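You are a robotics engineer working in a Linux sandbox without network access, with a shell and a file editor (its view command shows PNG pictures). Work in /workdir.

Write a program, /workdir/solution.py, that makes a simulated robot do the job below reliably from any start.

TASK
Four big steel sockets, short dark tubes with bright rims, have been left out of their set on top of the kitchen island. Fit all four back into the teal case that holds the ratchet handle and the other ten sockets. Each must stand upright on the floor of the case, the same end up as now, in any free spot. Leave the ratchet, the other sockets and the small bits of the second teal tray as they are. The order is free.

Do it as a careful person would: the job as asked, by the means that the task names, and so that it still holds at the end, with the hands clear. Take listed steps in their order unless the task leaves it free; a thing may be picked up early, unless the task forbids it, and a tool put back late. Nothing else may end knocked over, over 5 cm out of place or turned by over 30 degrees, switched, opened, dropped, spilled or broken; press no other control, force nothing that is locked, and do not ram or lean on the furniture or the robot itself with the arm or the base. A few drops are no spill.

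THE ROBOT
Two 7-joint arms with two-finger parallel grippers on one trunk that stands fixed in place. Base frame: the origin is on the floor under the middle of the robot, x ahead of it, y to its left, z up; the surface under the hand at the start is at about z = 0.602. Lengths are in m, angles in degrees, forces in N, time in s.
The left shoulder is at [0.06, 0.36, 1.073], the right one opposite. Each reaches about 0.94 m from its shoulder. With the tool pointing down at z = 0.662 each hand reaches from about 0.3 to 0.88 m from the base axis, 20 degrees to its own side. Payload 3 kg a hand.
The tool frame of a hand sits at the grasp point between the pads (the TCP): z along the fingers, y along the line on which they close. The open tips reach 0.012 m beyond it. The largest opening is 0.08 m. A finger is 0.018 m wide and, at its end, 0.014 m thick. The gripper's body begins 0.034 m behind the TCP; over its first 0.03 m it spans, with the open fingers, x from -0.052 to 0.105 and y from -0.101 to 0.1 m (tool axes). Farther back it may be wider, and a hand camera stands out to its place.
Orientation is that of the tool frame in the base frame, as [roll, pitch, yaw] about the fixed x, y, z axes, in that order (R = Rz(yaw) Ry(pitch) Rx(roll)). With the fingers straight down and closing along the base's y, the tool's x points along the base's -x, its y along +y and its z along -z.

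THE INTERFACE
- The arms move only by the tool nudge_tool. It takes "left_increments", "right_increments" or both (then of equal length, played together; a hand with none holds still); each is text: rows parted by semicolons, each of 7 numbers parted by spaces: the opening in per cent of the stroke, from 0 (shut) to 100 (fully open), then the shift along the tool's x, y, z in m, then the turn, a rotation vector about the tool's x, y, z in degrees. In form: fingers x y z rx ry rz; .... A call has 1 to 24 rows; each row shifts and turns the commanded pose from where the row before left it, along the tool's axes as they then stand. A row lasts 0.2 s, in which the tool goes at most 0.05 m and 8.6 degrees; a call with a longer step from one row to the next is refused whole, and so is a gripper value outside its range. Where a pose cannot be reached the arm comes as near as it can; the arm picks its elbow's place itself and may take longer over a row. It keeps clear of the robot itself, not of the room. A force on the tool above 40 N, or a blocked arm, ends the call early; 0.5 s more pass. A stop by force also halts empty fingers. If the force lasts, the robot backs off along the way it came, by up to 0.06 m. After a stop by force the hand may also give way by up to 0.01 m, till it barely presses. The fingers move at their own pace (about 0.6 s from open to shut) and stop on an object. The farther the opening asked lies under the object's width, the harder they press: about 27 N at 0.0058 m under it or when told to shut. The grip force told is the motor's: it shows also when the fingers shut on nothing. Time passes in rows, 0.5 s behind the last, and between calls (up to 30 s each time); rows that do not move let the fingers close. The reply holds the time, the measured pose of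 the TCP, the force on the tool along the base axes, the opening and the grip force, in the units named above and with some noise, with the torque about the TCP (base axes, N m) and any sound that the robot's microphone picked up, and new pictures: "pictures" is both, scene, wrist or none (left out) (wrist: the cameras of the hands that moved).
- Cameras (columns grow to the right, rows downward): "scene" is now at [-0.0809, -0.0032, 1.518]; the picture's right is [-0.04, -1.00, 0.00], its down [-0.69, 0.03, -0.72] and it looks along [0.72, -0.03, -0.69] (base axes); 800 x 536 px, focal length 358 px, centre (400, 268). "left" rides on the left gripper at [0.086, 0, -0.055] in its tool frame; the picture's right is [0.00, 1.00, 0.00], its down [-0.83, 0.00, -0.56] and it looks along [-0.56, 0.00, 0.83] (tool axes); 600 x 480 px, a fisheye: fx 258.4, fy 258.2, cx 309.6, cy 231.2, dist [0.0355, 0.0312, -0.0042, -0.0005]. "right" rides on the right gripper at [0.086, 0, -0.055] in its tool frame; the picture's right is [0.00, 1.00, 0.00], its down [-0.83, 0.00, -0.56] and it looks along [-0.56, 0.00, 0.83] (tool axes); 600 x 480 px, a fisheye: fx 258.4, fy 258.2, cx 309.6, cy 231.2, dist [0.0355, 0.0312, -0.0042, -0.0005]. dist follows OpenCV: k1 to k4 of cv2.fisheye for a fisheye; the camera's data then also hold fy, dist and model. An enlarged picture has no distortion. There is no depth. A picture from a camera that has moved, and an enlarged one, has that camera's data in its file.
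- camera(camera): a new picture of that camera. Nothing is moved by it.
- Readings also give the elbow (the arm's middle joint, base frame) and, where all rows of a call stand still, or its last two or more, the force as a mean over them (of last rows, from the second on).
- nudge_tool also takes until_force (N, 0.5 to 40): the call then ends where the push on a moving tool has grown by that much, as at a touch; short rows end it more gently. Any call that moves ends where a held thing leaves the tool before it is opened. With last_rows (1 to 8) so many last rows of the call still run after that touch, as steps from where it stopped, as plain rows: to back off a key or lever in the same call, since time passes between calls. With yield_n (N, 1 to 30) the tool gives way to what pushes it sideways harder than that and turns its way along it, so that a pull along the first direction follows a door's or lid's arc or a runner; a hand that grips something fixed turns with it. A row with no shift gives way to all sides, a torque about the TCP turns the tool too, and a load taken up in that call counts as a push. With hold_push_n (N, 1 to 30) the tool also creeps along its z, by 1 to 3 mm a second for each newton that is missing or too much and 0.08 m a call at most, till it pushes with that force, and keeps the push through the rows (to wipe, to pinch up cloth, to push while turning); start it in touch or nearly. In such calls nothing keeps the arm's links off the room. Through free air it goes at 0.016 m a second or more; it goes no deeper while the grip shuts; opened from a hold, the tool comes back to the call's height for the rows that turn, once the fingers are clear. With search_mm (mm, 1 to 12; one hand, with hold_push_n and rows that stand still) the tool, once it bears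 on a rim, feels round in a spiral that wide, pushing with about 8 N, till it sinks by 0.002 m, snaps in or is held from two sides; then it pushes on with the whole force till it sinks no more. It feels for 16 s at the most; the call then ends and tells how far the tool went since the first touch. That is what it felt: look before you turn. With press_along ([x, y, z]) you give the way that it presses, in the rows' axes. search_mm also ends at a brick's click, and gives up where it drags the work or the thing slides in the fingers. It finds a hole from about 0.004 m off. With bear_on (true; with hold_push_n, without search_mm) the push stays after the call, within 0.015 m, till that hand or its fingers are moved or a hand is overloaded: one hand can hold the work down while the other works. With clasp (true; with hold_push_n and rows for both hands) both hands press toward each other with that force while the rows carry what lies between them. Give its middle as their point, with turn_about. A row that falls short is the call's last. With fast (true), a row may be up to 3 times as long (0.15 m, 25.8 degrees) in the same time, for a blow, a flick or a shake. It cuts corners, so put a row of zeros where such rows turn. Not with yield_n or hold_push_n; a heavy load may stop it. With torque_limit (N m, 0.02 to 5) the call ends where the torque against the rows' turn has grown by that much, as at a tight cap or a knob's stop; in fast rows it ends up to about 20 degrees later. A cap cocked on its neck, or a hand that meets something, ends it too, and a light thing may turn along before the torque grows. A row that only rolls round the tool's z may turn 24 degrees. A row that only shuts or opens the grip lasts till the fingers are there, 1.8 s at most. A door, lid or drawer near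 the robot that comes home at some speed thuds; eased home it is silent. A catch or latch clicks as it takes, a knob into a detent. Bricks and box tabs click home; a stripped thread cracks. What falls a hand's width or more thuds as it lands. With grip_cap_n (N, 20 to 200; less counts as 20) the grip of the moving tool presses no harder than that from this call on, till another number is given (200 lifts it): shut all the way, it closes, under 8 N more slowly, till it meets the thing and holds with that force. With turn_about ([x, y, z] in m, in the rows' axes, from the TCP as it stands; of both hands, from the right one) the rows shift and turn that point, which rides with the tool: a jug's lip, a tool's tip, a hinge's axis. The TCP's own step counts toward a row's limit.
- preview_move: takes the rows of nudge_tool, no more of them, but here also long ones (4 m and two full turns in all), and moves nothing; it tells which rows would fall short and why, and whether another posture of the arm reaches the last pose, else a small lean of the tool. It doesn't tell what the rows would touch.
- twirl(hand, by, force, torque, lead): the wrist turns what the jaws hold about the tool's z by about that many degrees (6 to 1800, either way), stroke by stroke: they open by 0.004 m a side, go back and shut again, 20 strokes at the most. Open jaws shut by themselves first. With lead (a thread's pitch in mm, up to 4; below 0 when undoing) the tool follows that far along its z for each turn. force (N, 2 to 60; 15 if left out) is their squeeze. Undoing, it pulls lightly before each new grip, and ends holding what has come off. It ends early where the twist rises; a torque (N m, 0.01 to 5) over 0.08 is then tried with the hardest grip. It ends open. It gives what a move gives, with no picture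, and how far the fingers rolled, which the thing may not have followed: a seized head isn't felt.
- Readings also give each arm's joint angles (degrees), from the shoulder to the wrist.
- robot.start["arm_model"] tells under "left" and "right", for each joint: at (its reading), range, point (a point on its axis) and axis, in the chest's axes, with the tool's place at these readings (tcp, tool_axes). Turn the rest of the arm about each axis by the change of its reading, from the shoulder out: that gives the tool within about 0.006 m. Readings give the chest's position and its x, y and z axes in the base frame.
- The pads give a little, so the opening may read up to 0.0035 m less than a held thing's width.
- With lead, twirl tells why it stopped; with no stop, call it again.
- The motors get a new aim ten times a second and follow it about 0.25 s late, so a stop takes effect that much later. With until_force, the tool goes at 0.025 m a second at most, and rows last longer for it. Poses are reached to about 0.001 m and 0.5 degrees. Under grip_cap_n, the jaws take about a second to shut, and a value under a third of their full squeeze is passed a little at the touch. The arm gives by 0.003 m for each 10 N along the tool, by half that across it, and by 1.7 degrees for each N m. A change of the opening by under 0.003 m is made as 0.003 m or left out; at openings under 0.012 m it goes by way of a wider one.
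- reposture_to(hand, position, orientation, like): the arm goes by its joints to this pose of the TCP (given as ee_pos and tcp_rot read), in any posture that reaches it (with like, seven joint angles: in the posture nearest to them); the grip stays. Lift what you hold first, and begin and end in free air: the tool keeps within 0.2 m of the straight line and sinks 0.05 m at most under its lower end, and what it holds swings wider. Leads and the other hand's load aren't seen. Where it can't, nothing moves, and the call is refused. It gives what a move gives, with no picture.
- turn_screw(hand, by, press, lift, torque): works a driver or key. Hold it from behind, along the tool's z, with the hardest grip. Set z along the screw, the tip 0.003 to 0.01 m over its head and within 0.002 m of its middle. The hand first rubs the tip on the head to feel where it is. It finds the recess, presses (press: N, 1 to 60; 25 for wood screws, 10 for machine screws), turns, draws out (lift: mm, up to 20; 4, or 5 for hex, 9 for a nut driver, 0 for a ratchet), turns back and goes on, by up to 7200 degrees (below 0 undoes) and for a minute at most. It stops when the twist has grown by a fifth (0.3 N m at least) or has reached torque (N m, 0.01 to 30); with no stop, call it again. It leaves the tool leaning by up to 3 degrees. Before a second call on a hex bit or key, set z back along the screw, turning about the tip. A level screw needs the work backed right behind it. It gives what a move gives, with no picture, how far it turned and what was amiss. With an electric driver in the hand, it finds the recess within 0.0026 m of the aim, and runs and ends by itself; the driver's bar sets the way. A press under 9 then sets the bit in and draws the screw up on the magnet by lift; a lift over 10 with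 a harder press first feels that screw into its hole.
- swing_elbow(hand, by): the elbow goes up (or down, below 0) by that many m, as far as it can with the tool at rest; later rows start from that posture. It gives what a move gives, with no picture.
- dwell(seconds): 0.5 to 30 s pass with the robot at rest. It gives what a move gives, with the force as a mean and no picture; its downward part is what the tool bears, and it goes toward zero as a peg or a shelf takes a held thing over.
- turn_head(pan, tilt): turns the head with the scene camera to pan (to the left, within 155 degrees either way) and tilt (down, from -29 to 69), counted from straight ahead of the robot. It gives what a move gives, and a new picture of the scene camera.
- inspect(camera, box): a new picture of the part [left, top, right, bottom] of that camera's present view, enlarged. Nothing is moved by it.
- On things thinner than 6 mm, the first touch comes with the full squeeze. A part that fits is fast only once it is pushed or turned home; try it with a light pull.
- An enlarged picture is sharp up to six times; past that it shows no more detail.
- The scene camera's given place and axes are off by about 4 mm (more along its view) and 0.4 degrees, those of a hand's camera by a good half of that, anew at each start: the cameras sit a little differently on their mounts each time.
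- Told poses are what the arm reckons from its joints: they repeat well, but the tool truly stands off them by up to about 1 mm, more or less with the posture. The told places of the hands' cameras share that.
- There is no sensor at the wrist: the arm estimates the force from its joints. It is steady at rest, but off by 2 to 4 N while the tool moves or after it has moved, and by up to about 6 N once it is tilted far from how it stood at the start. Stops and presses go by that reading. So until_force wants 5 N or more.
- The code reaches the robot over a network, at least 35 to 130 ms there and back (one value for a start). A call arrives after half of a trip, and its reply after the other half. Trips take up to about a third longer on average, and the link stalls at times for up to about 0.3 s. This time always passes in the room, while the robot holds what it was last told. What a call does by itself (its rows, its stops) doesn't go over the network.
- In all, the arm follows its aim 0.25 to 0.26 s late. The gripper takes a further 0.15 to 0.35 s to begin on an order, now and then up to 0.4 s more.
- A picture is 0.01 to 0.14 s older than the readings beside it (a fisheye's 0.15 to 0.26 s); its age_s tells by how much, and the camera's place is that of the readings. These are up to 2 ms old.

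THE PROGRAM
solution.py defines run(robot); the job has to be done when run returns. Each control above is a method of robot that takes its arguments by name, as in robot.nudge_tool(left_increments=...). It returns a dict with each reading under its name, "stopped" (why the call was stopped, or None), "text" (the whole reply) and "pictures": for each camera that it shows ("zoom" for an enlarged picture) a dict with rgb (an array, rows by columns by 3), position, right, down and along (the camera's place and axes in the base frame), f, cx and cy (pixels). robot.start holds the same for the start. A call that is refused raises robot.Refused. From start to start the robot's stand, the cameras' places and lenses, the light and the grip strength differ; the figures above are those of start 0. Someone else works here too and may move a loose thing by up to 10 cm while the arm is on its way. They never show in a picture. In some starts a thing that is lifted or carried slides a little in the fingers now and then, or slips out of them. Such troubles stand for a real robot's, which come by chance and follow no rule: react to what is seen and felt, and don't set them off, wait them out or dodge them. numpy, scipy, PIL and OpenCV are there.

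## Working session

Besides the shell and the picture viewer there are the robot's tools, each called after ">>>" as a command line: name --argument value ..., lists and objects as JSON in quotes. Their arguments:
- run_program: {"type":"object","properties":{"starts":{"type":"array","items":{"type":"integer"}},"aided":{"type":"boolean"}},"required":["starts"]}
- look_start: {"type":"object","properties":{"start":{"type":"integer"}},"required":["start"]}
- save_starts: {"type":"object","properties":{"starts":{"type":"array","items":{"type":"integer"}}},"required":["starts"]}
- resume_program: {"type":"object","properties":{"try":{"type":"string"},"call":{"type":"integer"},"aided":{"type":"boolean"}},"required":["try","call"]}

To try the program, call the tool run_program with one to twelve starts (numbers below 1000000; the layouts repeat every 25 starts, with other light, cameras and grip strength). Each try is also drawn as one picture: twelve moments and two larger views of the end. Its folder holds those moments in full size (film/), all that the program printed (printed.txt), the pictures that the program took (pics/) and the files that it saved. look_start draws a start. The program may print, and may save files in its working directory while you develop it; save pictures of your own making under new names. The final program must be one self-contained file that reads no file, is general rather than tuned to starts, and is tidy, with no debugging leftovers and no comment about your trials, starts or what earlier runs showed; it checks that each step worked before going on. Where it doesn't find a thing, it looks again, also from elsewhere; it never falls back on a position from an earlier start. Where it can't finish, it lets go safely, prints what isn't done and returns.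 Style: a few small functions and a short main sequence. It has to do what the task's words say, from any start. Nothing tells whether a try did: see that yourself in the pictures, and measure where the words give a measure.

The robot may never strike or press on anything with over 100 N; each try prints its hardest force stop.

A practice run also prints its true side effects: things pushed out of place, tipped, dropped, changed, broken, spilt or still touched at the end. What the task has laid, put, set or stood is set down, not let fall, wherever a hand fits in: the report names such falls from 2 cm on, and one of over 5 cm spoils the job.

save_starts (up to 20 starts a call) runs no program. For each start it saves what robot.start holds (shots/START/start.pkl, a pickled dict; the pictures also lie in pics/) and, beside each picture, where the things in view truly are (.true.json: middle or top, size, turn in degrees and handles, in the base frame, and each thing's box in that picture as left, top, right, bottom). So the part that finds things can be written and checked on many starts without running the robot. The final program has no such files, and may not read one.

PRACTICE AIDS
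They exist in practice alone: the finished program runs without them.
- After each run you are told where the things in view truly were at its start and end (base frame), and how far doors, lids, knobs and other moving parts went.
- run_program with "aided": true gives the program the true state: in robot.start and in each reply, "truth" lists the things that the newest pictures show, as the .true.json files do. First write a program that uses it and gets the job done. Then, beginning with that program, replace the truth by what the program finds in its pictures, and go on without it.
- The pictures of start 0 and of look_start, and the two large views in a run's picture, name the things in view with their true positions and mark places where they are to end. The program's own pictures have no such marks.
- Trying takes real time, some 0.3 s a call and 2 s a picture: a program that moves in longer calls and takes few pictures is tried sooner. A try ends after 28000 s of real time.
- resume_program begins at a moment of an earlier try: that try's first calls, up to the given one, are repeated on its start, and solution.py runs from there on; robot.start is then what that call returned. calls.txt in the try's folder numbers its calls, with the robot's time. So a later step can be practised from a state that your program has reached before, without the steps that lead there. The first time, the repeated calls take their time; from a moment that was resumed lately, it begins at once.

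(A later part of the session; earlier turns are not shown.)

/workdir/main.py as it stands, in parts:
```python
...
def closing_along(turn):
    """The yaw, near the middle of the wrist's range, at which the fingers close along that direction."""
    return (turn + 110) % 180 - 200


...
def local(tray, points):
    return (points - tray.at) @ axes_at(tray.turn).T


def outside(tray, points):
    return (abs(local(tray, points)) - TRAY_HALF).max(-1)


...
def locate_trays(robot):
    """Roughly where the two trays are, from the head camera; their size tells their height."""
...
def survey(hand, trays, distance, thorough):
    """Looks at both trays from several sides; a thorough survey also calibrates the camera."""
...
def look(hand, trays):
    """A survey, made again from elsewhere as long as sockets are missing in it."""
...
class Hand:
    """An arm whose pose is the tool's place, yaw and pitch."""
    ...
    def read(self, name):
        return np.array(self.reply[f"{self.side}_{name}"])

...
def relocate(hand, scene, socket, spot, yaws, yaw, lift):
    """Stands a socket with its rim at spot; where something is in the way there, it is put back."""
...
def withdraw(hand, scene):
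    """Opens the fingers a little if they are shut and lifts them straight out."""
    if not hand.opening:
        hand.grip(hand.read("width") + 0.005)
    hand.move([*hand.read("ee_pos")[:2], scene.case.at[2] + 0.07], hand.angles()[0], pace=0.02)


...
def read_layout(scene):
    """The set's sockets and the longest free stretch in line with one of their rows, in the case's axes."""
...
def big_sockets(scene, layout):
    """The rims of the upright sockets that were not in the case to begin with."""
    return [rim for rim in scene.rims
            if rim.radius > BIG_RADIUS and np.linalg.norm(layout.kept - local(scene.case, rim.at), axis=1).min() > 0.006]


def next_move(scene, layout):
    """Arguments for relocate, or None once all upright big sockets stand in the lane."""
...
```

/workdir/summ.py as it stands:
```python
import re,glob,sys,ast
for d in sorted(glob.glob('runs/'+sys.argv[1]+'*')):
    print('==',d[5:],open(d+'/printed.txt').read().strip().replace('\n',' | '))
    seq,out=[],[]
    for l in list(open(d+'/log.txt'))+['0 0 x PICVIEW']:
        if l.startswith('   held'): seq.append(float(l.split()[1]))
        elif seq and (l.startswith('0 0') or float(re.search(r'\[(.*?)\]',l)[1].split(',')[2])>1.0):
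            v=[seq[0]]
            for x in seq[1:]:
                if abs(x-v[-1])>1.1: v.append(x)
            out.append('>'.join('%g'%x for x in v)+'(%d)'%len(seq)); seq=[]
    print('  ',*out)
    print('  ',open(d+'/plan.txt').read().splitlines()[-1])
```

>>> run_program --starts '[212,213,214,215,216,217,218,219,220,221,222,236]'

```text
start 212: the program ran to its end; ended at 378 s after 331 calls; force stops 0; side effects: none; picture: runs/017_start212/film.png
truly, at the start (base frame, m): nineteen mm socket middle [0.35, 0.1, 0.935], turned 90.0 degrees; inside of the socket set case top [0.4, -0.097, 0.922], turned 102.0 degrees; eighteen mm socket middle [0.41, 0.1, 0.935], turned 90.0 degrees; seventeen mm socket middle [0.47, 0.17, 0.935], turned 90.0 degrees; sixteen mm socket middle [0.4, 0.15, 0.935], turned 90.0 degrees; white packing foam block middle [0.42, 0.378, 0.942]; star driver bit middle [0.521, 0.184, 0.926], turned 174.0 degrees; countersink middle [0.418, 0.186, 0.93], turned 156.0 degrees; ratchet handle middle [0.446, -0.082, 0.931], turned 102.0 degrees; eight mm socket middle [0.407, -0.131, 0.935], turned 102.0 degrees; nine mm socket middle [0.4, -0.098, 0.935], turned 102.0 degrees; seven mm socket middle [0.414, -0.163, 0.935], turned 102.0 degrees; ten mm socket middle [0.393, -0.066, 0.935], turned 102.0 degrees; six mm socket middle [0.421, -0.195, 0.935], turned 102.0 degrees; star driver bit middle [0.53, 0.121, 0.926], turned -134.0 degrees; star driver bit middle [0.451, 0.133, 0.926], turned 159.0 degrees
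truly, at the end (base frame, m): nineteen mm socket middle [0.354, -0.114, 0.935], turned 17.0 degrees; inside of the socket set case top [0.4, -0.097, 0.922], turned 102.0 degrees; eighteen mm socket middle [0.348, -0.086, 0.935], turned 13.0 degrees; seventeen mm socket middle [0.334, -0.016, 0.935], turned -12.0 degrees; sixteen mm socket middle [0.343, -0.06, 0.935], turned -2.0 degrees; star driver bit middle [0.451, 0.133, 0.926], turned 159.0 degrees; bit tray middle [0.445, 0.138, 0.927], turned 174.0 degrees; countersink middle [0.418, 0.186, 0.93], turned 156.0 degrees; cross driver bit middle [0.472, 0.1, 0.926], turned 172.0 degrees; countersink middle [0.375, 0.128, 0.93], turned -173.0 degrees; star driver bit middle [0.53, 0.121, 0.926], turned -134.0 degrees; countersink middle [0.362, 0.186, 0.93], turned 134.0 degrees; star driver bit middle [0.521, 0.184, 0.926], turned 174.0 degrees; twelve mm socket middle [0.38, -0.001, 0.935], turned 102.0 degrees; eleven mm socket middle [0.387, -0.034, 0.935], turned 102.0 degrees; ten mm socket middle [0.393, -0.066, 0.935], turned 102.0 degrees
the socket is no longer where it was 140.9 [0.4098 0.0997 0.9949] tray -35 case 61

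start 213: the program ran to its end; ended at 362 s after 315 calls; force stops 0; side effects: none; picture: runs/017_start213/film.png
truly, at the start (base frame, m): nineteen mm socket middle [0.3, 0.15, 0.935], turned 90.0 degrees; inside of the socket set case top [0.35, -0.047, 0.922], turned 102.0 degrees; eighteen mm socket middle [0.36, 0.15, 0.935], turned 90.0 degrees; seventeen mm socket middle [0.42, 0.22, 0.935], turned 90.0 degrees; sixteen mm socket middle [0.35, 0.2, 0.935], turned 90.0 degrees; white packing foam block middle [0.37, 0.428, 0.942]; white trim strip middle [0.605, -0.135, 0.922], turned 90.0 degrees; countersink middle [0.368, 0.236, 0.93], turned 156.0 degrees; star driver bit middle [0.471, 0.234, 0.926], turned 174.0 degrees; countersink middle [0.312, 0.236, 0.93], turned 134.0 degrees; bit tray middle [0.395, 0.188, 0.927], turned 174.0 degrees; star driver bit middle [0.401, 0.183, 0.926], turned 159.0 degrees; countersink middle [0.325, 0.178, 0.93], turned -173.0 degrees; star driver bit middle [0.48, 0.171, 0.926], turned -134.0 degrees; ratchet handle middle [0.396, -0.032, 0.931], turned 102.0 degrees; cross driver bit middle [0.422, 0.15, 0.926], turned 172.0 degrees
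truly, at the end (base frame, m): nineteen mm socket middle [0.304, -0.064, 0.935], turned 34.0 degrees; inside of the socket set case top [0.35, -0.047, 0.922], turned 102.0 degrees; eighteen mm socket middle [0.297, -0.035, 0.935], turned 27.0 degrees; seventeen mm socket middle [0.283, 0.033, 0.935], turned -13.0 degrees; sixteen mm socket middle [0.293, -0.009, 0.935], turned 17.0 degrees; star driver bit middle [0.401, 0.183, 0.926], turned 159.0 degrees; bit tray middle [0.395, 0.188, 0.927], turned 174.0 degrees; countersink middle [0.368, 0.236, 0.93], turned 156.0 degrees; cross driver bit middle [0.422, 0.15, 0.926], turned 172.0 degrees; countersink middle [0.325, 0.178, 0.93], turned -173.0 degrees; star driver bit middle [0.48, 0.171, 0.926], turned -134.0 degrees; countersink middle [0.312, 0.236, 0.93], turned 134.0 degrees; star driver bit middle [0.471, 0.234, 0.926], turned 174.0 degrees; twelve mm socket middle [0.33, 0.049, 0.935], turned 102.0 degrees; eleven mm socket middle [0.336, 0.016, 0.935], turned 102.0 degrees; ten mm socket middle [0.343, -0.016, 0.935], turned 102.0 degrees

start 214: the program ran to its end; ended at 355 s after 315 calls; force stops 0; side effects: none; picture: runs/017_start214/film.png
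truly, at the start (base frame, m): nineteen mm socket middle [0.3, 0.1, 0.935], turned 90.0 degrees; inside of the socket set case top [0.35, -0.097, 0.922], turned 102.0 degrees; eighteen mm socket middle [0.36, 0.1, 0.935], turned 90.0 degrees; seventeen mm socket middle [0.42, 0.17, 0.935], turned 90.0 degrees; sixteen mm socket middle [0.35, 0.15, 0.935], turned 90.0 degrees; white packing foam block middle [0.37, 0.378, 0.942]; countersink middle [0.368, 0.186, 0.93], turned 156.0 degrees; star driver bit middle [0.471, 0.184, 0.926], turned 174.0 degrees; countersink middle [0.312, 0.186, 0.93], turned 134.0 degrees; bit tray middle [0.395, 0.138, 0.927], turned 174.0 degrees; star driver bit middle [0.401, 0.133, 0.926], turned 159.0 degrees; countersink middle [0.325, 0.128, 0.93], turned -173.0 degrees; star driver bit middle [0.48, 0.121, 0.926], turned -134.0 degrees; cross driver bit middle [0.422, 0.1, 0.926], turned 172.0 degrees; white trim strip middle [0.605, -0.185, 0.922], turned 90.0 degrees; cup hinge middle [0.386, 0.588, 0.926], turned 86.0 degrees
truly, at the end (base frame, m): nineteen mm socket middle [0.304, -0.114, 0.935], turned 25.0 degrees; inside of the socket set case top [0.35, -0.097, 0.922], turned 102.0 degrees; eighteen mm socket middle [0.298, -0.087, 0.935], turned 28.0 degrees; seventeen mm socket middle [0.284, -0.017, 0.935], turned -12.0 degrees; sixteen mm socket middle [0.293, -0.064, 0.935], turned -1.0 degrees; star driver bit middle [0.401, 0.133, 0.926], turned 159.0 degrees; bit tray middle [0.395, 0.138, 0.927], turned 174.0 degrees; countersink middle [0.368, 0.186, 0.93], turned 156.0 degrees; cross driver bit middle [0.422, 0.1, 0.926], turned 172.0 degrees; countersink middle [0.325, 0.128, 0.93], turned -173.0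 degrees; star driver bit middle [0.48, 0.121, 0.926], turned -134.0 degrees; star driver bit middle [0.471, 0.184, 0.926], turned 174.0 degrees; countersink middle [0.312, 0.186, 0.93], turned 134.0 degrees; twelve mm socket middle [0.33, -0.001, 0.935], turned 102.0 degrees; eleven mm socket middle [0.336, -0.034, 0.935], turned 102.0 degrees; ten mm socket middle [0.343, -0.066, 0.935], turned 102.0 degrees

start 215: the program ran to its end; ended at 339 s after 315 calls; force stops 0; side effects: none; picture: runs/017_start215/film.png
truly, at the start (base frame, m): nineteen mm socket middle [0.3, 0.15, 0.935], turned 90.0 degrees; inside of the socket set case top [0.35, -0.047, 0.922], turned 102.0 degrees; eighteen mm socket middle [0.36, 0.15, 0.935], turned 90.0 degrees; seventeen mm socket middle [0.42, 0.22, 0.935], turned 90.0 degrees; sixteen mm socket middle [0.35, 0.2, 0.935], turned 90.0 degrees; white packing foam block middle [0.37, 0.428, 0.942]; countersink middle [0.368, 0.236, 0.93], turned 156.0 degrees; ratchet handle middle [0.396, -0.032, 0.931], turned 102.0 degrees; countersink middle [0.312, 0.236, 0.93], turned 134.0 degrees; star driver bit middle [0.471, 0.234, 0.926], turned 174.0 degrees; nine mm socket middle [0.35, -0.048, 0.935], turned 102.0 degrees; eight mm socket middle [0.357, -0.081, 0.935], turned 102.0 degrees; ten mm socket middle [0.343, -0.016, 0.935], turned 102.0 degrees; seven mm socket middle [0.364, -0.113, 0.935], turned 102.0 degrees; eleven mm socket middle [0.336, 0.016, 0.935], turned 102.0 degrees; socket set case middle [0.35, -0.047, 0.928], turned 102.0 degrees
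truly, at the end (base frame, m): nineteen mm socket middle [0.304, -0.063, 0.935], turned 19.0 degrees; inside of the socket set case top [0.35, -0.047, 0.922], turned 102.0 degrees; eighteen mm socket middle [0.297, -0.036, 0.935], turned 27.0 degrees; seventeen mm socket middle [0.284, 0.033, 0.935], turned -12.0 degrees; sixteen mm socket middle [0.293, -0.01, 0.935], turned 26.0 degrees; star driver bit middle [0.401, 0.183, 0.926], turned 159.0 degrees; bit tray middle [0.395, 0.188, 0.927], turned 174.0 degrees; countersink middle [0.368, 0.236, 0.93], turned 156.0 degrees; cross driver bit middle [0.422, 0.15, 0.926], turned 172.0 degrees; countersink middle [0.325, 0.178, 0.93], turned -173.0 degrees; star driver bit middle [0.48, 0.171, 0.926], turned -134.0 degrees; countersink middle [0.312, 0.236, 0.93], turned 134.0 degrees; star driver bit middle [0.471, 0.234, 0.926], turned 174.0 degrees; twelve mm socket middle [0.33, 0.049, 0.935], turned 102.0 degrees; eleven mm socket middle [0.336, 0.016, 0.935], turned 102.0 degrees; ten mm socket middle [0.343, -0.016, 0.935], turned 102.0 degrees

start 216: the program ran to its end; ended at 343 s after 315 calls; force stops 0; side effects: none; picture: runs/017_start216/film.png
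truly, at the start (base frame, m): nineteen mm socket middle [0.3, 0.1, 0.935], turned 90.0 degrees; inside of the socket set case top [0.35, -0.097, 0.922], turned 102.0 degrees; eighteen mm socket middle [0.36, 0.1, 0.935], turned 90.0 degrees; seventeen mm socket middle [0.42, 0.17, 0.935], turned 90.0 degrees; sixteen mm socket middle [0.35, 0.15, 0.935], turned 90.0 degrees; white packing foam block middle [0.37, 0.378, 0.942]; ratchet handle middle [0.396, -0.082, 0.931], turned 102.0 degrees; star driver bit middle [0.471, 0.184, 0.926], turned 174.0 degrees; white trim strip middle [0.605, -0.185, 0.922], turned 90.0 degrees; nine mm socket middle [0.35, -0.098, 0.935], turned 102.0 degrees; eight mm socket middle [0.357, -0.131, 0.935], turned 102.0 degrees; ten mm socket middle [0.343, -0.066, 0.935], turned 102.0 degrees; seven mm socket middle [0.364, -0.163, 0.935], turned 102.0 degrees; eleven mm socket middle [0.336, -0.034, 0.935], turned 102.0 degrees; socket set case middle [0.35, -0.097, 0.928], turned 102.0 degrees; countersink middle [0.368, 0.186, 0.93], turned 156.0 degrees
truly, at the end (base frame, m): nineteen mm socket middle [0.305, -0.114, 0.935], turned 24.0 degrees; inside of the socket set case top [0.35, -0.097, 0.922], turned 102.0 degrees; eighteen mm socket middle [0.299, -0.087, 0.935], turned 27.0 degrees; seventeen mm socket middle [0.284, -0.019, 0.935], turned -12.0 degrees; sixteen mm socket middle [0.294, -0.063, 0.935], turned 24.0 degrees; star driver bit middle [0.401, 0.133, 0.926], turned 159.0 degrees; bit tray middle [0.395, 0.138, 0.927], turned 174.0 degrees; countersink middle [0.368, 0.186, 0.93], turned 156.0 degrees; cross driver bit middle [0.422, 0.1, 0.926], turned 172.0 degrees; countersink middle [0.325,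 0.128, 0.93], turned -173.0 degrees; star driver bit middle [0.48, 0.121, 0.926], turned -134.0 degrees; countersink middle [0.312, 0.186, 0.93], turned 134.0 degrees; star driver bit middle [0.471, 0.184, 0.926], turned 174.0 degrees; twelve mm socket middle [0.33, -0.001, 0.935], turned 102.0 degrees; eleven mm socket middle [0.336, -0.034, 0.935], turned 102.0 degrees; ten mm socket middle [0.343, -0.066, 0.935], turned 102.0 degrees

start 217: the program ran to its end; ended at 332 s after 317 calls; force stops 0; side effects: none; picture: runs/017_start217/film.png
truly, at the start (base frame, m): nineteen mm socket middle [0.3, 0.1, 0.935], turned 90.0 degrees; inside of the socket set case top [0.35, -0.097, 0.922], turned 102.0 degrees; eighteen mm socket middle [0.36, 0.1, 0.935], turned 90.0 degrees; seventeen mm socket middle [0.42, 0.17, 0.935], turned 90.0 degrees; sixteen mm socket middle [0.35, 0.15, 0.935], turned 90.0 degrees; white packing foam block middle [0.37, 0.378, 0.942]; star driver bit middle [0.471, 0.184, 0.926], turned 174.0 degrees; white trim strip middle [0.605, -0.185, 0.922], turned 90.0 degrees; ratchet handle middle [0.396, -0.082, 0.931], turned 102.0 degrees; star driver bit middle [0.48, 0.121, 0.926], turned -134.0 degrees; countersink middle [0.368, 0.186, 0.93], turned 156.0 degrees; eight mm socket middle [0.357, -0.131, 0.935], turned 102.0 degrees; nine mm socket middle [0.35, -0.098, 0.935], turned 102.0 degrees; seven mm socket middle [0.364, -0.163, 0.935], turned 102.0 degrees; star driver bit middle [0.401, 0.133, 0.926], turned 159.0 degrees; ten mm socket middle [0.343, -0.066, 0.935], turned 102.0 degrees
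truly, at the end (base frame, m): nineteen mm socket middle [0.306, -0.115, 0.935], turned 43.0 degrees; inside of the socket set case top [0.35, -0.097, 0.922], turned 102.0 degrees; eighteen mm socket middle [0.299, -0.087, 0.935], turned 27.0 degrees; seventeen mm socket middle [0.285, -0.018, 0.935], turned -12.0 degrees; sixteen mm socket middle [0.293, -0.063, 0.935], turned 20.0 degrees; star driver bit middle [0.401, 0.133, 0.926], turned 159.0 degrees; bit tray middle [0.395, 0.138, 0.927], turned 174.0 degrees; cross driver bit middle [0.422, 0.1, 0.926], turned 172.0 degrees; countersink middle [0.368, 0.186, 0.93], turned 156.0 degrees; countersink middle [0.325, 0.128, 0.93], turned -173.0 degrees; star driver bit middle [0.48, 0.121, 0.926], turned -134.0 degrees; star driver bit middle [0.471, 0.184, 0.926], turned 174.0 degrees; countersink middle [0.312, 0.186, 0.93], turned 134.0 degrees; twelve mm socket middle [0.33, -0.001, 0.935], turned 102.0 degrees; eleven mm socket middle [0.336, -0.034, 0.935], turned 102.0 degrees; ten mm socket middle [0.343, -0.066, 0.935], turned 102.0 degrees

start 218: the program ran to its end; ended at 347 s after 315 calls; force stops 0; side effects: none; picture: runs/017_start218/film.png
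truly, at the start (base frame, m): nineteen mm socket middle [0.3, 0.1, 0.935], turned 90.0 degrees; inside of the socket set case top [0.35, -0.097, 0.922], turned 102.0 degrees; eighteen mm socket middle [0.36, 0.1, 0.935], turned 90.0 degrees; seventeen mm socket middle [0.42, 0.17, 0.935], turned 90.0 degrees; sixteen mm socket middle [0.35, 0.15, 0.935], turned 90.0 degrees; white trim strip middle [0.605, -0.184, 0.922], turned 90.0 degrees; white packing foam block middle [0.37, 0.378, 0.942]; countersink middle [0.368, 0.186, 0.93], turned 156.0 degrees; star driver bit middle [0.471, 0.185, 0.926], turned 174.0 degrees; countersink middle [0.312, 0.186, 0.93], turned 134.0 degrees; ratchet handle middle [0.396, -0.082, 0.931], turned 102.0 degrees; bit tray middle [0.395, 0.138, 0.927], turned 174.0 degrees; star driver bit middle [0.401, 0.133, 0.926], turned 159.0 degrees; six mm socket middle [0.371, -0.195, 0.935], turned 102.0 degrees; seven mm socket middle [0.364, -0.163, 0.935], turned 102.0 degrees; countersink middle [0.325, 0.128, 0.93], turned -173.0 degrees
truly, at the end (base frame, m): nineteen mm socket middle [0.305, -0.114, 0.935], turned 23.0 degrees; inside of the socket set case top [0.35, -0.097, 0.922], turned 102.0 degrees; eighteen mm socket middle [0.298, -0.087, 0.935], turned 23.0 degrees; seventeen mm socket middle [0.283, -0.017, 0.935], turned -12.0 degrees; sixteen mm socket middle [0.293, -0.061, 0.935], turned -1.0 degrees; star driver bit middle [0.401, 0.133, 0.926], turned 159.0 degrees; bit tray middle [0.395, 0.138, 0.927], turned 174.0 degrees; countersink middle [0.368, 0.186, 0.93], turned 156.0 degrees; cross driver bit middle [0.422, 0.1, 0.926], turned 172.0 degrees; countersink middle [0.325, 0.128, 0.93], turned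 -173.0 degrees; star driver bit middle [0.48, 0.121, 0.926], turned -134.0 degrees; countersink middle [0.312, 0.186, 0.93], turned 134.0 degrees; star driver bit middle [0.471, 0.185, 0.926], turned 174.0 degrees; twelve mm socket middle [0.33, -0.001, 0.935], turned 102.0 degrees; eleven mm socket middle [0.337, -0.034, 0.935], turned 102.0 degrees; ten mm socket middle [0.343, -0.066, 0.935], turned 102.0 degrees

start 219: the program ran to its end; ended at 369 s after 342 calls; force stops 0; side effects: none; picture: runs/017_start219/film.png
truly, at the start (base frame, m): nineteen mm socket middle [0.3, 0.1, 0.935], turned 90.0 degrees; inside of the socket set case top [0.35, -0.097, 0.922], turned 102.0 degrees; eighteen mm socket middle [0.36, 0.1, 0.935], turned 90.0 degrees; seventeen mm socket middle [0.42, 0.17, 0.935], turned 90.0 degrees; sixteen mm socket middle [0.35, 0.15, 0.935], turned 90.0 degrees; white packing foam block middle [0.37, 0.378, 0.942]; ratchet handle middle [0.396, -0.082, 0.931], turned 102.0 degrees; eight mm socket middle [0.357, -0.131, 0.935], turned 102.0 degrees; nine mm socket middle [0.35, -0.098, 0.935], turned 102.0 degrees; seven mm socket middle [0.364, -0.163, 0.935], turned 102.0 degrees; ten mm socket middle [0.343, -0.066, 0.935], turned 102.0 degrees; countersink middle [0.368, 0.186, 0.93], turned 156.0 degrees; star driver bit middle [0.471, 0.184, 0.926], turned 174.0 degrees; six mm socket middle [0.371, -0.195, 0.935], turned 102.0 degrees; socket set case middle [0.35, -0.097, 0.928], turned 102.0 degrees; eleven mm socket middle [0.336, -0.034, 0.935], turned 102.0 degrees
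truly, at the end (base frame, m): nineteen mm socket middle [0.304, -0.114, 0.935], turned -54.0 degrees; inside of the socket set case top [0.35, -0.097, 0.922], turned 102.0 degrees; eighteen mm socket middle [0.299, -0.089, 0.935], turned 23.0 degrees; seventeen mm socket middle [0.285, -0.018, 0.935], turned -12.0 degrees; sixteen mm socket middle [0.294, -0.063, 0.935], turned 13.0 degrees; star driver bit middle [0.401, 0.133, 0.926], turned 159.0 degrees; bit tray middle [0.395, 0.138, 0.927], turned 174.0 degrees; countersink middle [0.368, 0.186, 0.93], turned 156.0 degrees; cross driver bit middle [0.422, 0.1, 0.926], turned 172.0 degrees; countersink middle [0.325, 0.128, 0.93], turned -173.0 degrees; star driver bit middle [0.48, 0.121, 0.926], turned -134.0 degrees; countersink middle [0.312, 0.186, 0.93], turned 134.0 degrees; star driver bit middle [0.471, 0.184, 0.926], turned 174.0 degrees; twelve mm socket middle [0.33, -0.001, 0.935], turned 102.0 degrees; eleven mm socket middle [0.336, -0.034, 0.935], turned 102.0 degrees; ten mm socket middle [0.343, -0.066, 0.935], turned 102.0 degrees
the socket slipped out of the fingers 68.3 [0.2989 0.0407 0.963 ] tray 30 case 15

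start 220: the program ran to its end; ended at 334 s after 317 calls; force stops 0; side effects: none; picture: runs/017_start220/film.png
truly, at the start (base frame, m): nineteen mm socket middle [0.3, 0.1, 0.935], turned 90.0 degrees; inside of the socket set case top [0.35, -0.097, 0.922], turned 102.0 degrees; eighteen mm socket middle [0.36, 0.1, 0.935], turned 90.0 degrees; seventeen mm socket middle [0.42, 0.17, 0.935], turned 90.0 degrees; sixteen mm socket middle [0.35, 0.15, 0.935], turned 90.0 degrees; white trim strip middle [0.605, -0.185, 0.922], turned 90.0 degrees; white packing foam block middle [0.37, 0.378, 0.942]; star driver bit middle [0.471, 0.184, 0.926], turned 174.0 degrees; countersink middle [0.368, 0.186, 0.93], turned 156.0 degrees; countersink middle [0.312, 0.186, 0.93], turned 134.0 degrees; star driver bit middle [0.401, 0.133, 0.926], turned 159.0 degrees; bit tray middle [0.395, 0.138, 0.927], turned 174.0 degrees; star driver bit middle [0.48, 0.121, 0.926], turned -134.0 degrees; cross driver bit middle [0.422, 0.1, 0.926], turned 172.0 degrees; ratchet handle middle [0.396, -0.082, 0.931], turned 102.0 degrees; countersink middle [0.325, 0.128, 0.93], turned -173.0 degrees
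truly, at the end (base frame, m): nineteen mm socket middle [0.305, -0.114, 0.935], turned 42.0 degrees; inside of the socket set case top [0.35, -0.097, 0.922], turned 102.0 degrees; eighteen mm socket middle [0.299, -0.087, 0.935], turned 27.0 degrees; seventeen mm socket middle [0.284, -0.017, 0.935], turned -9.0 degrees; sixteen mm socket middle [0.293, -0.061, 0.935], turned -2.0 degrees; star driver bit middle [0.401, 0.133, 0.926], turned 159.0 degrees; bit tray middle [0.395, 0.138, 0.927], turned 174.0 degrees; countersink middle [0.368, 0.186, 0.93], turned 156.0 degrees; cross driver bit middle [0.422, 0.1, 0.926], turned 172.0 degrees; countersink middle [0.325, 0.128, 0.93], turned -173.0 degrees; star driver bit middle [0.48, 0.121, 0.926], turned -134.0 degrees; star driver bit middle [0.471, 0.184, 0.926], turned 174.0 degrees; countersink middle [0.312, 0.186, 0.93], turned 134.0 degrees; twelve mm socket middle [0.33, -0.001, 0.935], turned 102.0 degrees; eleven mm socket middle [0.336, -0.034, 0.935], turned 102.0 degrees; ten mm socket middle [0.343, -0.066, 0.935], turned 102.0 degrees

start 221: the program ran to its end; ended at 354 s after 317 calls; force stops 0; side effects: none; picture: runs/017_start221/film.png
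truly, at the start (base frame, m): nineteen mm socket middle [0.3, 0.1, 0.935], turned 90.0 degrees; inside of the socket set case top [0.35, -0.097, 0.922], turned 102.0 degrees; eighteen mm socket middle [0.36, 0.1, 0.935], turned 90.0 degrees; seventeen mm socket middle [0.42, 0.17, 0.935], turned 90.0 degrees; sixteen mm socket middle [0.35, 0.15, 0.935], turned 90.0 degrees; white packing foam block middle [0.37, 0.378, 0.942]; star driver bit middle [0.471, 0.184, 0.926], turned 174.0 degrees; white trim strip middle [0.605, -0.185, 0.922], turned 90.0 degrees; ratchet handle middle [0.396, -0.082, 0.931], turned 102.0 degrees; countersink middle [0.368, 0.186, 0.93], turned 156.0 degrees; eight mm socket middle [0.357, -0.131, 0.935], turned 102.0 degrees; seven mm socket middle [0.364, -0.163, 0.935], turned 102.0 degrees; star driver bit middle [0.48, 0.121, 0.926], turned -134.0 degrees; nine mm socket middle [0.35, -0.098, 0.935], turned 102.0 degrees; six mm socket middle [0.371, -0.195, 0.935], turned 102.0 degrees; star driver bit middle [0.401, 0.133, 0.926], turned 159.0 degrees
truly, at the end (base frame, m): nineteen mm socket middle [0.304, -0.115, 0.935], turned 42.0 degrees; inside of the socket set case top [0.35, -0.097, 0.922], turned 102.0 degrees; eighteen mm socket middle [0.299, -0.087, 0.935], turned 25.0 degrees; seventeen mm socket middle [0.284, -0.017, 0.935], turned -13.0 degrees; sixteen mm socket middle [0.294, -0.063, 0.935], turned -1.0 degrees; star driver bit middle [0.401, 0.133, 0.926], turned 159.0 degrees; bit tray middle [0.395, 0.138, 0.927], turned 174.0 degrees; countersink middle [0.368, 0.186, 0.93], turned 156.0 degrees; cross driver bit middle [0.422, 0.1, 0.926], turned 172.0 degrees; countersink middle [0.325, 0.128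, 0.93], turned -173.0 degrees; star driver bit middle [0.48, 0.121, 0.926], turned -134.0 degrees; countersink middle [0.312, 0.186, 0.93], turned 134.0 degrees; star driver bit middle [0.471, 0.184, 0.926], turned 174.0 degrees; twelve mm socket middle [0.33, -0.001, 0.935], turned 102.0 degrees; eleven mm socket middle [0.336, -0.034, 0.935], turned 102.0 degrees; ten mm socket middle [0.343, -0.066, 0.935], turned 102.0 degrees

start 222: the program ran to its end; ended at 347 s after 315 calls; force stops 0; side effects: none; picture: runs/017_start222/film.png
truly, at the start (base frame, m): nineteen mm socket middle [0.3, 0.1, 0.935], turned 90.0 degrees; inside of the socket set case top [0.35, -0.097, 0.922], turned 102.0 degrees; eighteen mm socket middle [0.36, 0.1, 0.935], turned 90.0 degrees; seventeen mm socket middle [0.42, 0.17, 0.935], turned 90.0 degrees; sixteen mm socket middle [0.35, 0.15, 0.935], turned 90.0 degrees; white trim strip middle [0.605, -0.185, 0.922], turned 90.0 degrees; ratchet handle middle [0.396, -0.082, 0.931], turned 102.0 degrees; eight mm socket middle [0.357, -0.131, 0.935], turned 102.0 degrees; nine mm socket middle [0.35, -0.098, 0.935], turned 102.0 degrees; seven mm socket middle [0.364, -0.163, 0.935], turned 102.0 degrees; ten mm socket middle [0.343, -0.066, 0.935], turned 102.0 degrees; white packing foam block middle [0.37, 0.378, 0.942]; star driver bit middle [0.48, 0.121, 0.926], turned -134.0 degrees; socket set case middle [0.35, -0.097, 0.928], turned 102.0 degrees; six mm socket middle [0.371, -0.195, 0.935], turned 102.0 degrees; eleven mm socket middle [0.336, -0.034, 0.935], turned 102.0 degrees
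truly, at the end (base frame, m): nineteen mm socket middle [0.304, -0.114, 0.935], turned 18.0 degrees; inside of the socket set case top [0.35, -0.097, 0.922], turned 102.0 degrees; eighteen mm socket middle [0.298, -0.086, 0.935], turned 27.0 degrees; seventeen mm socket middle [0.284, -0.017, 0.935], turned -12.0 degrees; sixteen mm socket middle [0.292, -0.06, 0.935], turned 1.0 degrees; star driver bit middle [0.401, 0.133, 0.926], turned 159.0 degrees; bit tray middle [0.395, 0.138, 0.927], turned 174.0 degrees; countersink middle [0.368, 0.186, 0.93], turned 156.0 degrees; cross driver bit middle [0.422, 0.1, 0.926], turned 172.0 degrees; countersink middle [0.325, 0.128, 0.93], turned -173.0 degrees; star driver bit middle [0.48, 0.121, 0.926], turned -134.0 degrees; countersink middle [0.312, 0.186, 0.93], turned 134.0 degrees; star driver bit middle [0.471, 0.184, 0.926], turned 174.0 degrees; twelve mm socket middle [0.33, -0.001, 0.935], turned 102.0 degrees; eleven mm socket middle [0.336, -0.034, 0.935], turned 102.0 degrees; ten mm socket middle [0.343, -0.066, 0.935], turned 102.0 degrees

start 236: the program ran to its end; ended at 360 s after 315 calls; force stops 0; side effects: none; picture: runs/017_start236/film.png
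truly, at the start (base frame, m): nineteen mm socket middle [0.45, 0.05, 0.935], turned 90.0 degrees; inside of the socket set case top [0.5, -0.147, 0.922], turned 102.0 degrees; eighteen mm socket middle [0.51, 0.05, 0.935], turned 90.0 degrees; seventeen mm socket middle [0.57, 0.12, 0.935], turned 90.0 degrees; sixteen mm socket middle [0.5, 0.1, 0.935], turned 90.0 degrees; white packing foam block middle [0.52, 0.328, 0.942]; countersink middle [0.462, 0.136, 0.93], turned 134.0 degrees; countersink middle [0.518, 0.136, 0.93], turned 156.0 degrees; seven mm socket middle [0.514, -0.213, 0.935], turned 102.0 degrees; six mm socket middle [0.521, -0.245, 0.935], turned 102.0 degrees; fourteen mm socket middle [0.466, -0.223, 0.935], turned 102.0 degrees; eight mm socket middle [0.507, -0.181, 0.935], turned 102.0 degrees; countersink middle [0.475, 0.078, 0.93], turned -173.0 degrees; thirteen mm socket middle [0.473, -0.255, 0.935], turned 102.0 degrees; fifteen mm socket middle [0.459, -0.191, 0.935], turned 102.0 degrees; nine mm socket middle [0.5, -0.148, 0.935], turned 102.0 degrees
truly, at the end (base frame, m): nineteen mm socket middle [0.454, -0.164, 0.935], turned 18.0 degrees; inside of the socket set case top [0.5, -0.147, 0.922], turned 102.0 degrees; eighteen mm socket middle [0.449, -0.136, 0.935], turned 23.0 degrees; seventeen mm socket middle [0.431, -0.066, 0.935], turned -12.0 degrees; sixteen mm socket middle [0.443, -0.11, 0.935], turned 0.0 degrees; star driver bit middle [0.551, 0.083, 0.926], turned 159.0 degrees; bit tray middle [0.545, 0.088, 0.927], turned 174.0 degrees; countersink middle [0.518, 0.136, 0.93], turned 156.0 degrees; cross driver bit middle [0.572, 0.05, 0.926], turned 172.0 degrees; countersink middle [0.475, 0.078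, 0.93], turned -173.0 degrees; star driver bit middle [0.63, 0.071, 0.926], turned -134.0 degrees; countersink middle [0.462, 0.136, 0.93], turned 134.0 degrees; star driver bit middle [0.621, 0.134, 0.926], turned 174.0 degrees; twelve mm socket middle [0.48, -0.051, 0.935], turned 102.0 degrees; eleven mm socket middle [0.486, -0.084, 0.935], turned 102.0 degrees; ten mm socket middle [0.493, -0.116, 0.935], turned 102.0 degrees
```

```bash
cd /workdir && python summ.py 017
```

```text
== 017_start212 the socket is no longer where it was 140.9 [0.4098 0.0997 0.9949] tray -35 case 61
   7.5(13) -5(8) 7(13) -4(8) 8(15) -4.5(7) 6.5(17)
   378 14 [115, 47, 48, 0] [121, 93, 48, 0] [126, 21, 49, 0] [130, -7, 48, 0]
== 017_start213 
   7.5(13) -3.5(8) 6.5(13) -4(8) 7.5(15) -4(7) 7(17)
   361 14 [117, 49, 49, 0] [123, 92, 49, 0] [127, 22, 50, 0] [131, -7, 49, 0]
== 017_start214 
   7.5(13) -3.5(8) 8(13) -6(8) 7.5(15) -3.5(7) 7.5(17)
   355 14 [115, 45, 49, 0] [122, 92, 48, 0] [127, 21, 49, 0] [131, -8, 49, 0]
== 017_start215 
   8(13) -4.5(8) 7.5(13) -4.5(8) 7(15) -5(7) 6.5(17)
   339 14 [115, 48, 49, 0] [120, 92, 48, 0] [124, 22, 50, 0] [129, -7, 49, 0]
== 017_start216 
   7(13) -5(8) 7(13) -5(8) 5.5(15) -4(7) 7.5(17)
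   343 14 [113, 45, 48, 0] [119, 90, 49, 0] [125, 20, 48, 0] [129, -8, 48, 0]
== 017_start217 
   7.5(13) -3.5(8) 7(14) -3.5>-7.5(8) 7.5(15) -4.5(7) 8(17)
   332 14 [114, 45, 49, 0] [121, 91, 48, 0] [125, 20, 48, 0] [130, -9, 47, 0]
== 017_start218 
   7(13) -4.5(8) 7(13) -4.5(8) 8.5(15) -3.5(7) 9(17)
   347 14 [114, 47, 49, 0] [119, 92, 49, 0] [125, 21, 49, 0] [129, -8, 47, 0]
== 017_start219 the socket slipped out of the fingers 68.3 [0.2989 0.0407 0.963 ] tray 30 case 15
   7.5(6) 7(11) -5.5(8) 7(13) -4.5(8) 7.5(15) -5(7) 7.5(17)
   369 14 [115, 44, 47, 0] [121, 90, 48, 0] [124, 18, 48, 0] [129, -8, 48, 0]
== 017_start220 
   7.5(13) -3(8) 6.5(14) -4.5(8) 7.5(15) -5(7) 7(17)
   334 14 [116, 47, 49, 0] [122, 91, 48, 0] [126, 20, 48, 0] [131, -8, 48, 0]
== 017_start221 
   8(13) -4.5(8) 6.5(14) -4(8) 8.5(15) -4.5(7) 8.5(17)
   354 14 [115, 45, 48, 0] [120, 92, 49, 0] [126, 20, 48, 0] [130, -8, 49, 0]
== 017_start222 
   7(13) -5(8) 6.5(13) -4(8) 8(15) -4(7) 6(17)
   347 14 [115, 48, 49, 0] [121, 92, 49, 0] [125, 21, 48, 0] [130, -8, 48, 0]
== 017_start236 
   8.5(13) -4(8) 7.5(13) -4.5(8) 8(15) -4.5(7) 6.5(17)
   360 14 [117, 48, 49, 0] [122, 93, 51, 0] [127, 21, 48, 0] [131, -7, 49, 0]
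```

```bash
cd /workdir && cat > exp5.py <<'EOF'

_held, SEQ = held_rim, []


def held_rim(hand, radius):
    h = _held(hand, radius)
    SEQ.append((h, hand.read("ee_pos")))
    return h


def run(robot):
    import pickle
    hand, other = Hand(robot, "left"), Hand(robot, "right")
    known, camera = {}, robot.camera
    class R:
        Refused, start = robot.Refused, robot.start
        def __getattr__(self, name):
            def call(**kw):
                r = getattr(robot, name)(**kw)
                t = r.get("truth") or []
                known.update({x["name"]: x for x in (t["things"] if isinstance(t, dict) else t)})
                return r
            return call
    hand.robot = R()
    other.move([0.35, -0.55, 1.22], 0)
    hand.move([0.45, 0.42, 1.22], 0)
    scene = look(hand, locate_trays(robot))
    first = scene
    layout = read_layout(scene)
    off = scene.case.at - [0.4, -0.097, 0.939]
    out, events, lengthwise = open("events.txt", "w"), 0, closing_along(scene.case.turn)
    where = lambda p: "t%d/c%d/z%d" % (outside(first.tray, p) * 1e3, outside(first.case, p) * 1e3, p[2] * 1e3 - 900)
    for k in range(LIMIT):
        inside = sorted((s for s in big_sockets(scene, layout) if outside(scene.case, s.at) < 0), key=lambda s: local(scene.case, s.at)[0])
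        move, tag = next_move(scene, layout), "in"
        if len(inside) > 2:
            move, tag = (inside[-1], np.array([0.415, 0.116, 0.948]) + off, [lengthwise], lengthwise, 0.023), "out"
        if move[-1] < 0.01:
            tag = "low"
        SEQ.clear()
        msg = ""
        try:
            relocate(hand, scene, *move)
        except Setback as setback:
            msg = str(setback)[11:26] + " " + where(hand.read("ee_pos"))
        withdraw(hand, scene)
        slides = ["%.1f@%s" % ((a[0] - b[0]) * 1e3, where(b[1])) for a, b in zip(SEQ, SEQ[1:]) if abs(a[0] - b[0]) > 0.0016]
        scene = survey(hand, scene[:2], 0.15, False)
        moved = [round(np.linalg.norm(a.at[:2] - b.at[:2]) * 1e3) for a, b in zip(scene[:2], first[:2])]
        tilted = [(n[:5], np.round((x["centre"] - off) * 1e3), x["tilt"]) for n, x in known.items() if "mm socket" in n and x["tilt"] > 3]
        events += bool(slides or "slipp" in msg)
        print(tag, *(slides + [msg] if slides or msg else ["clean"]), *([moved] if max(moved) > 1 else []), *tilted, *(["rims", len(scene.rims)] if len(scene.rims) != 14 else []), file=out, flush=True)
        if tilted or len(scene.rims) < 14 or max(moved) > 8 or (k > 13 and not events):
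            break


LIMIT = 70
EOF
cat main.py exp5.py > solution.py && python -c "import solution"
```

```text
(no output)
```

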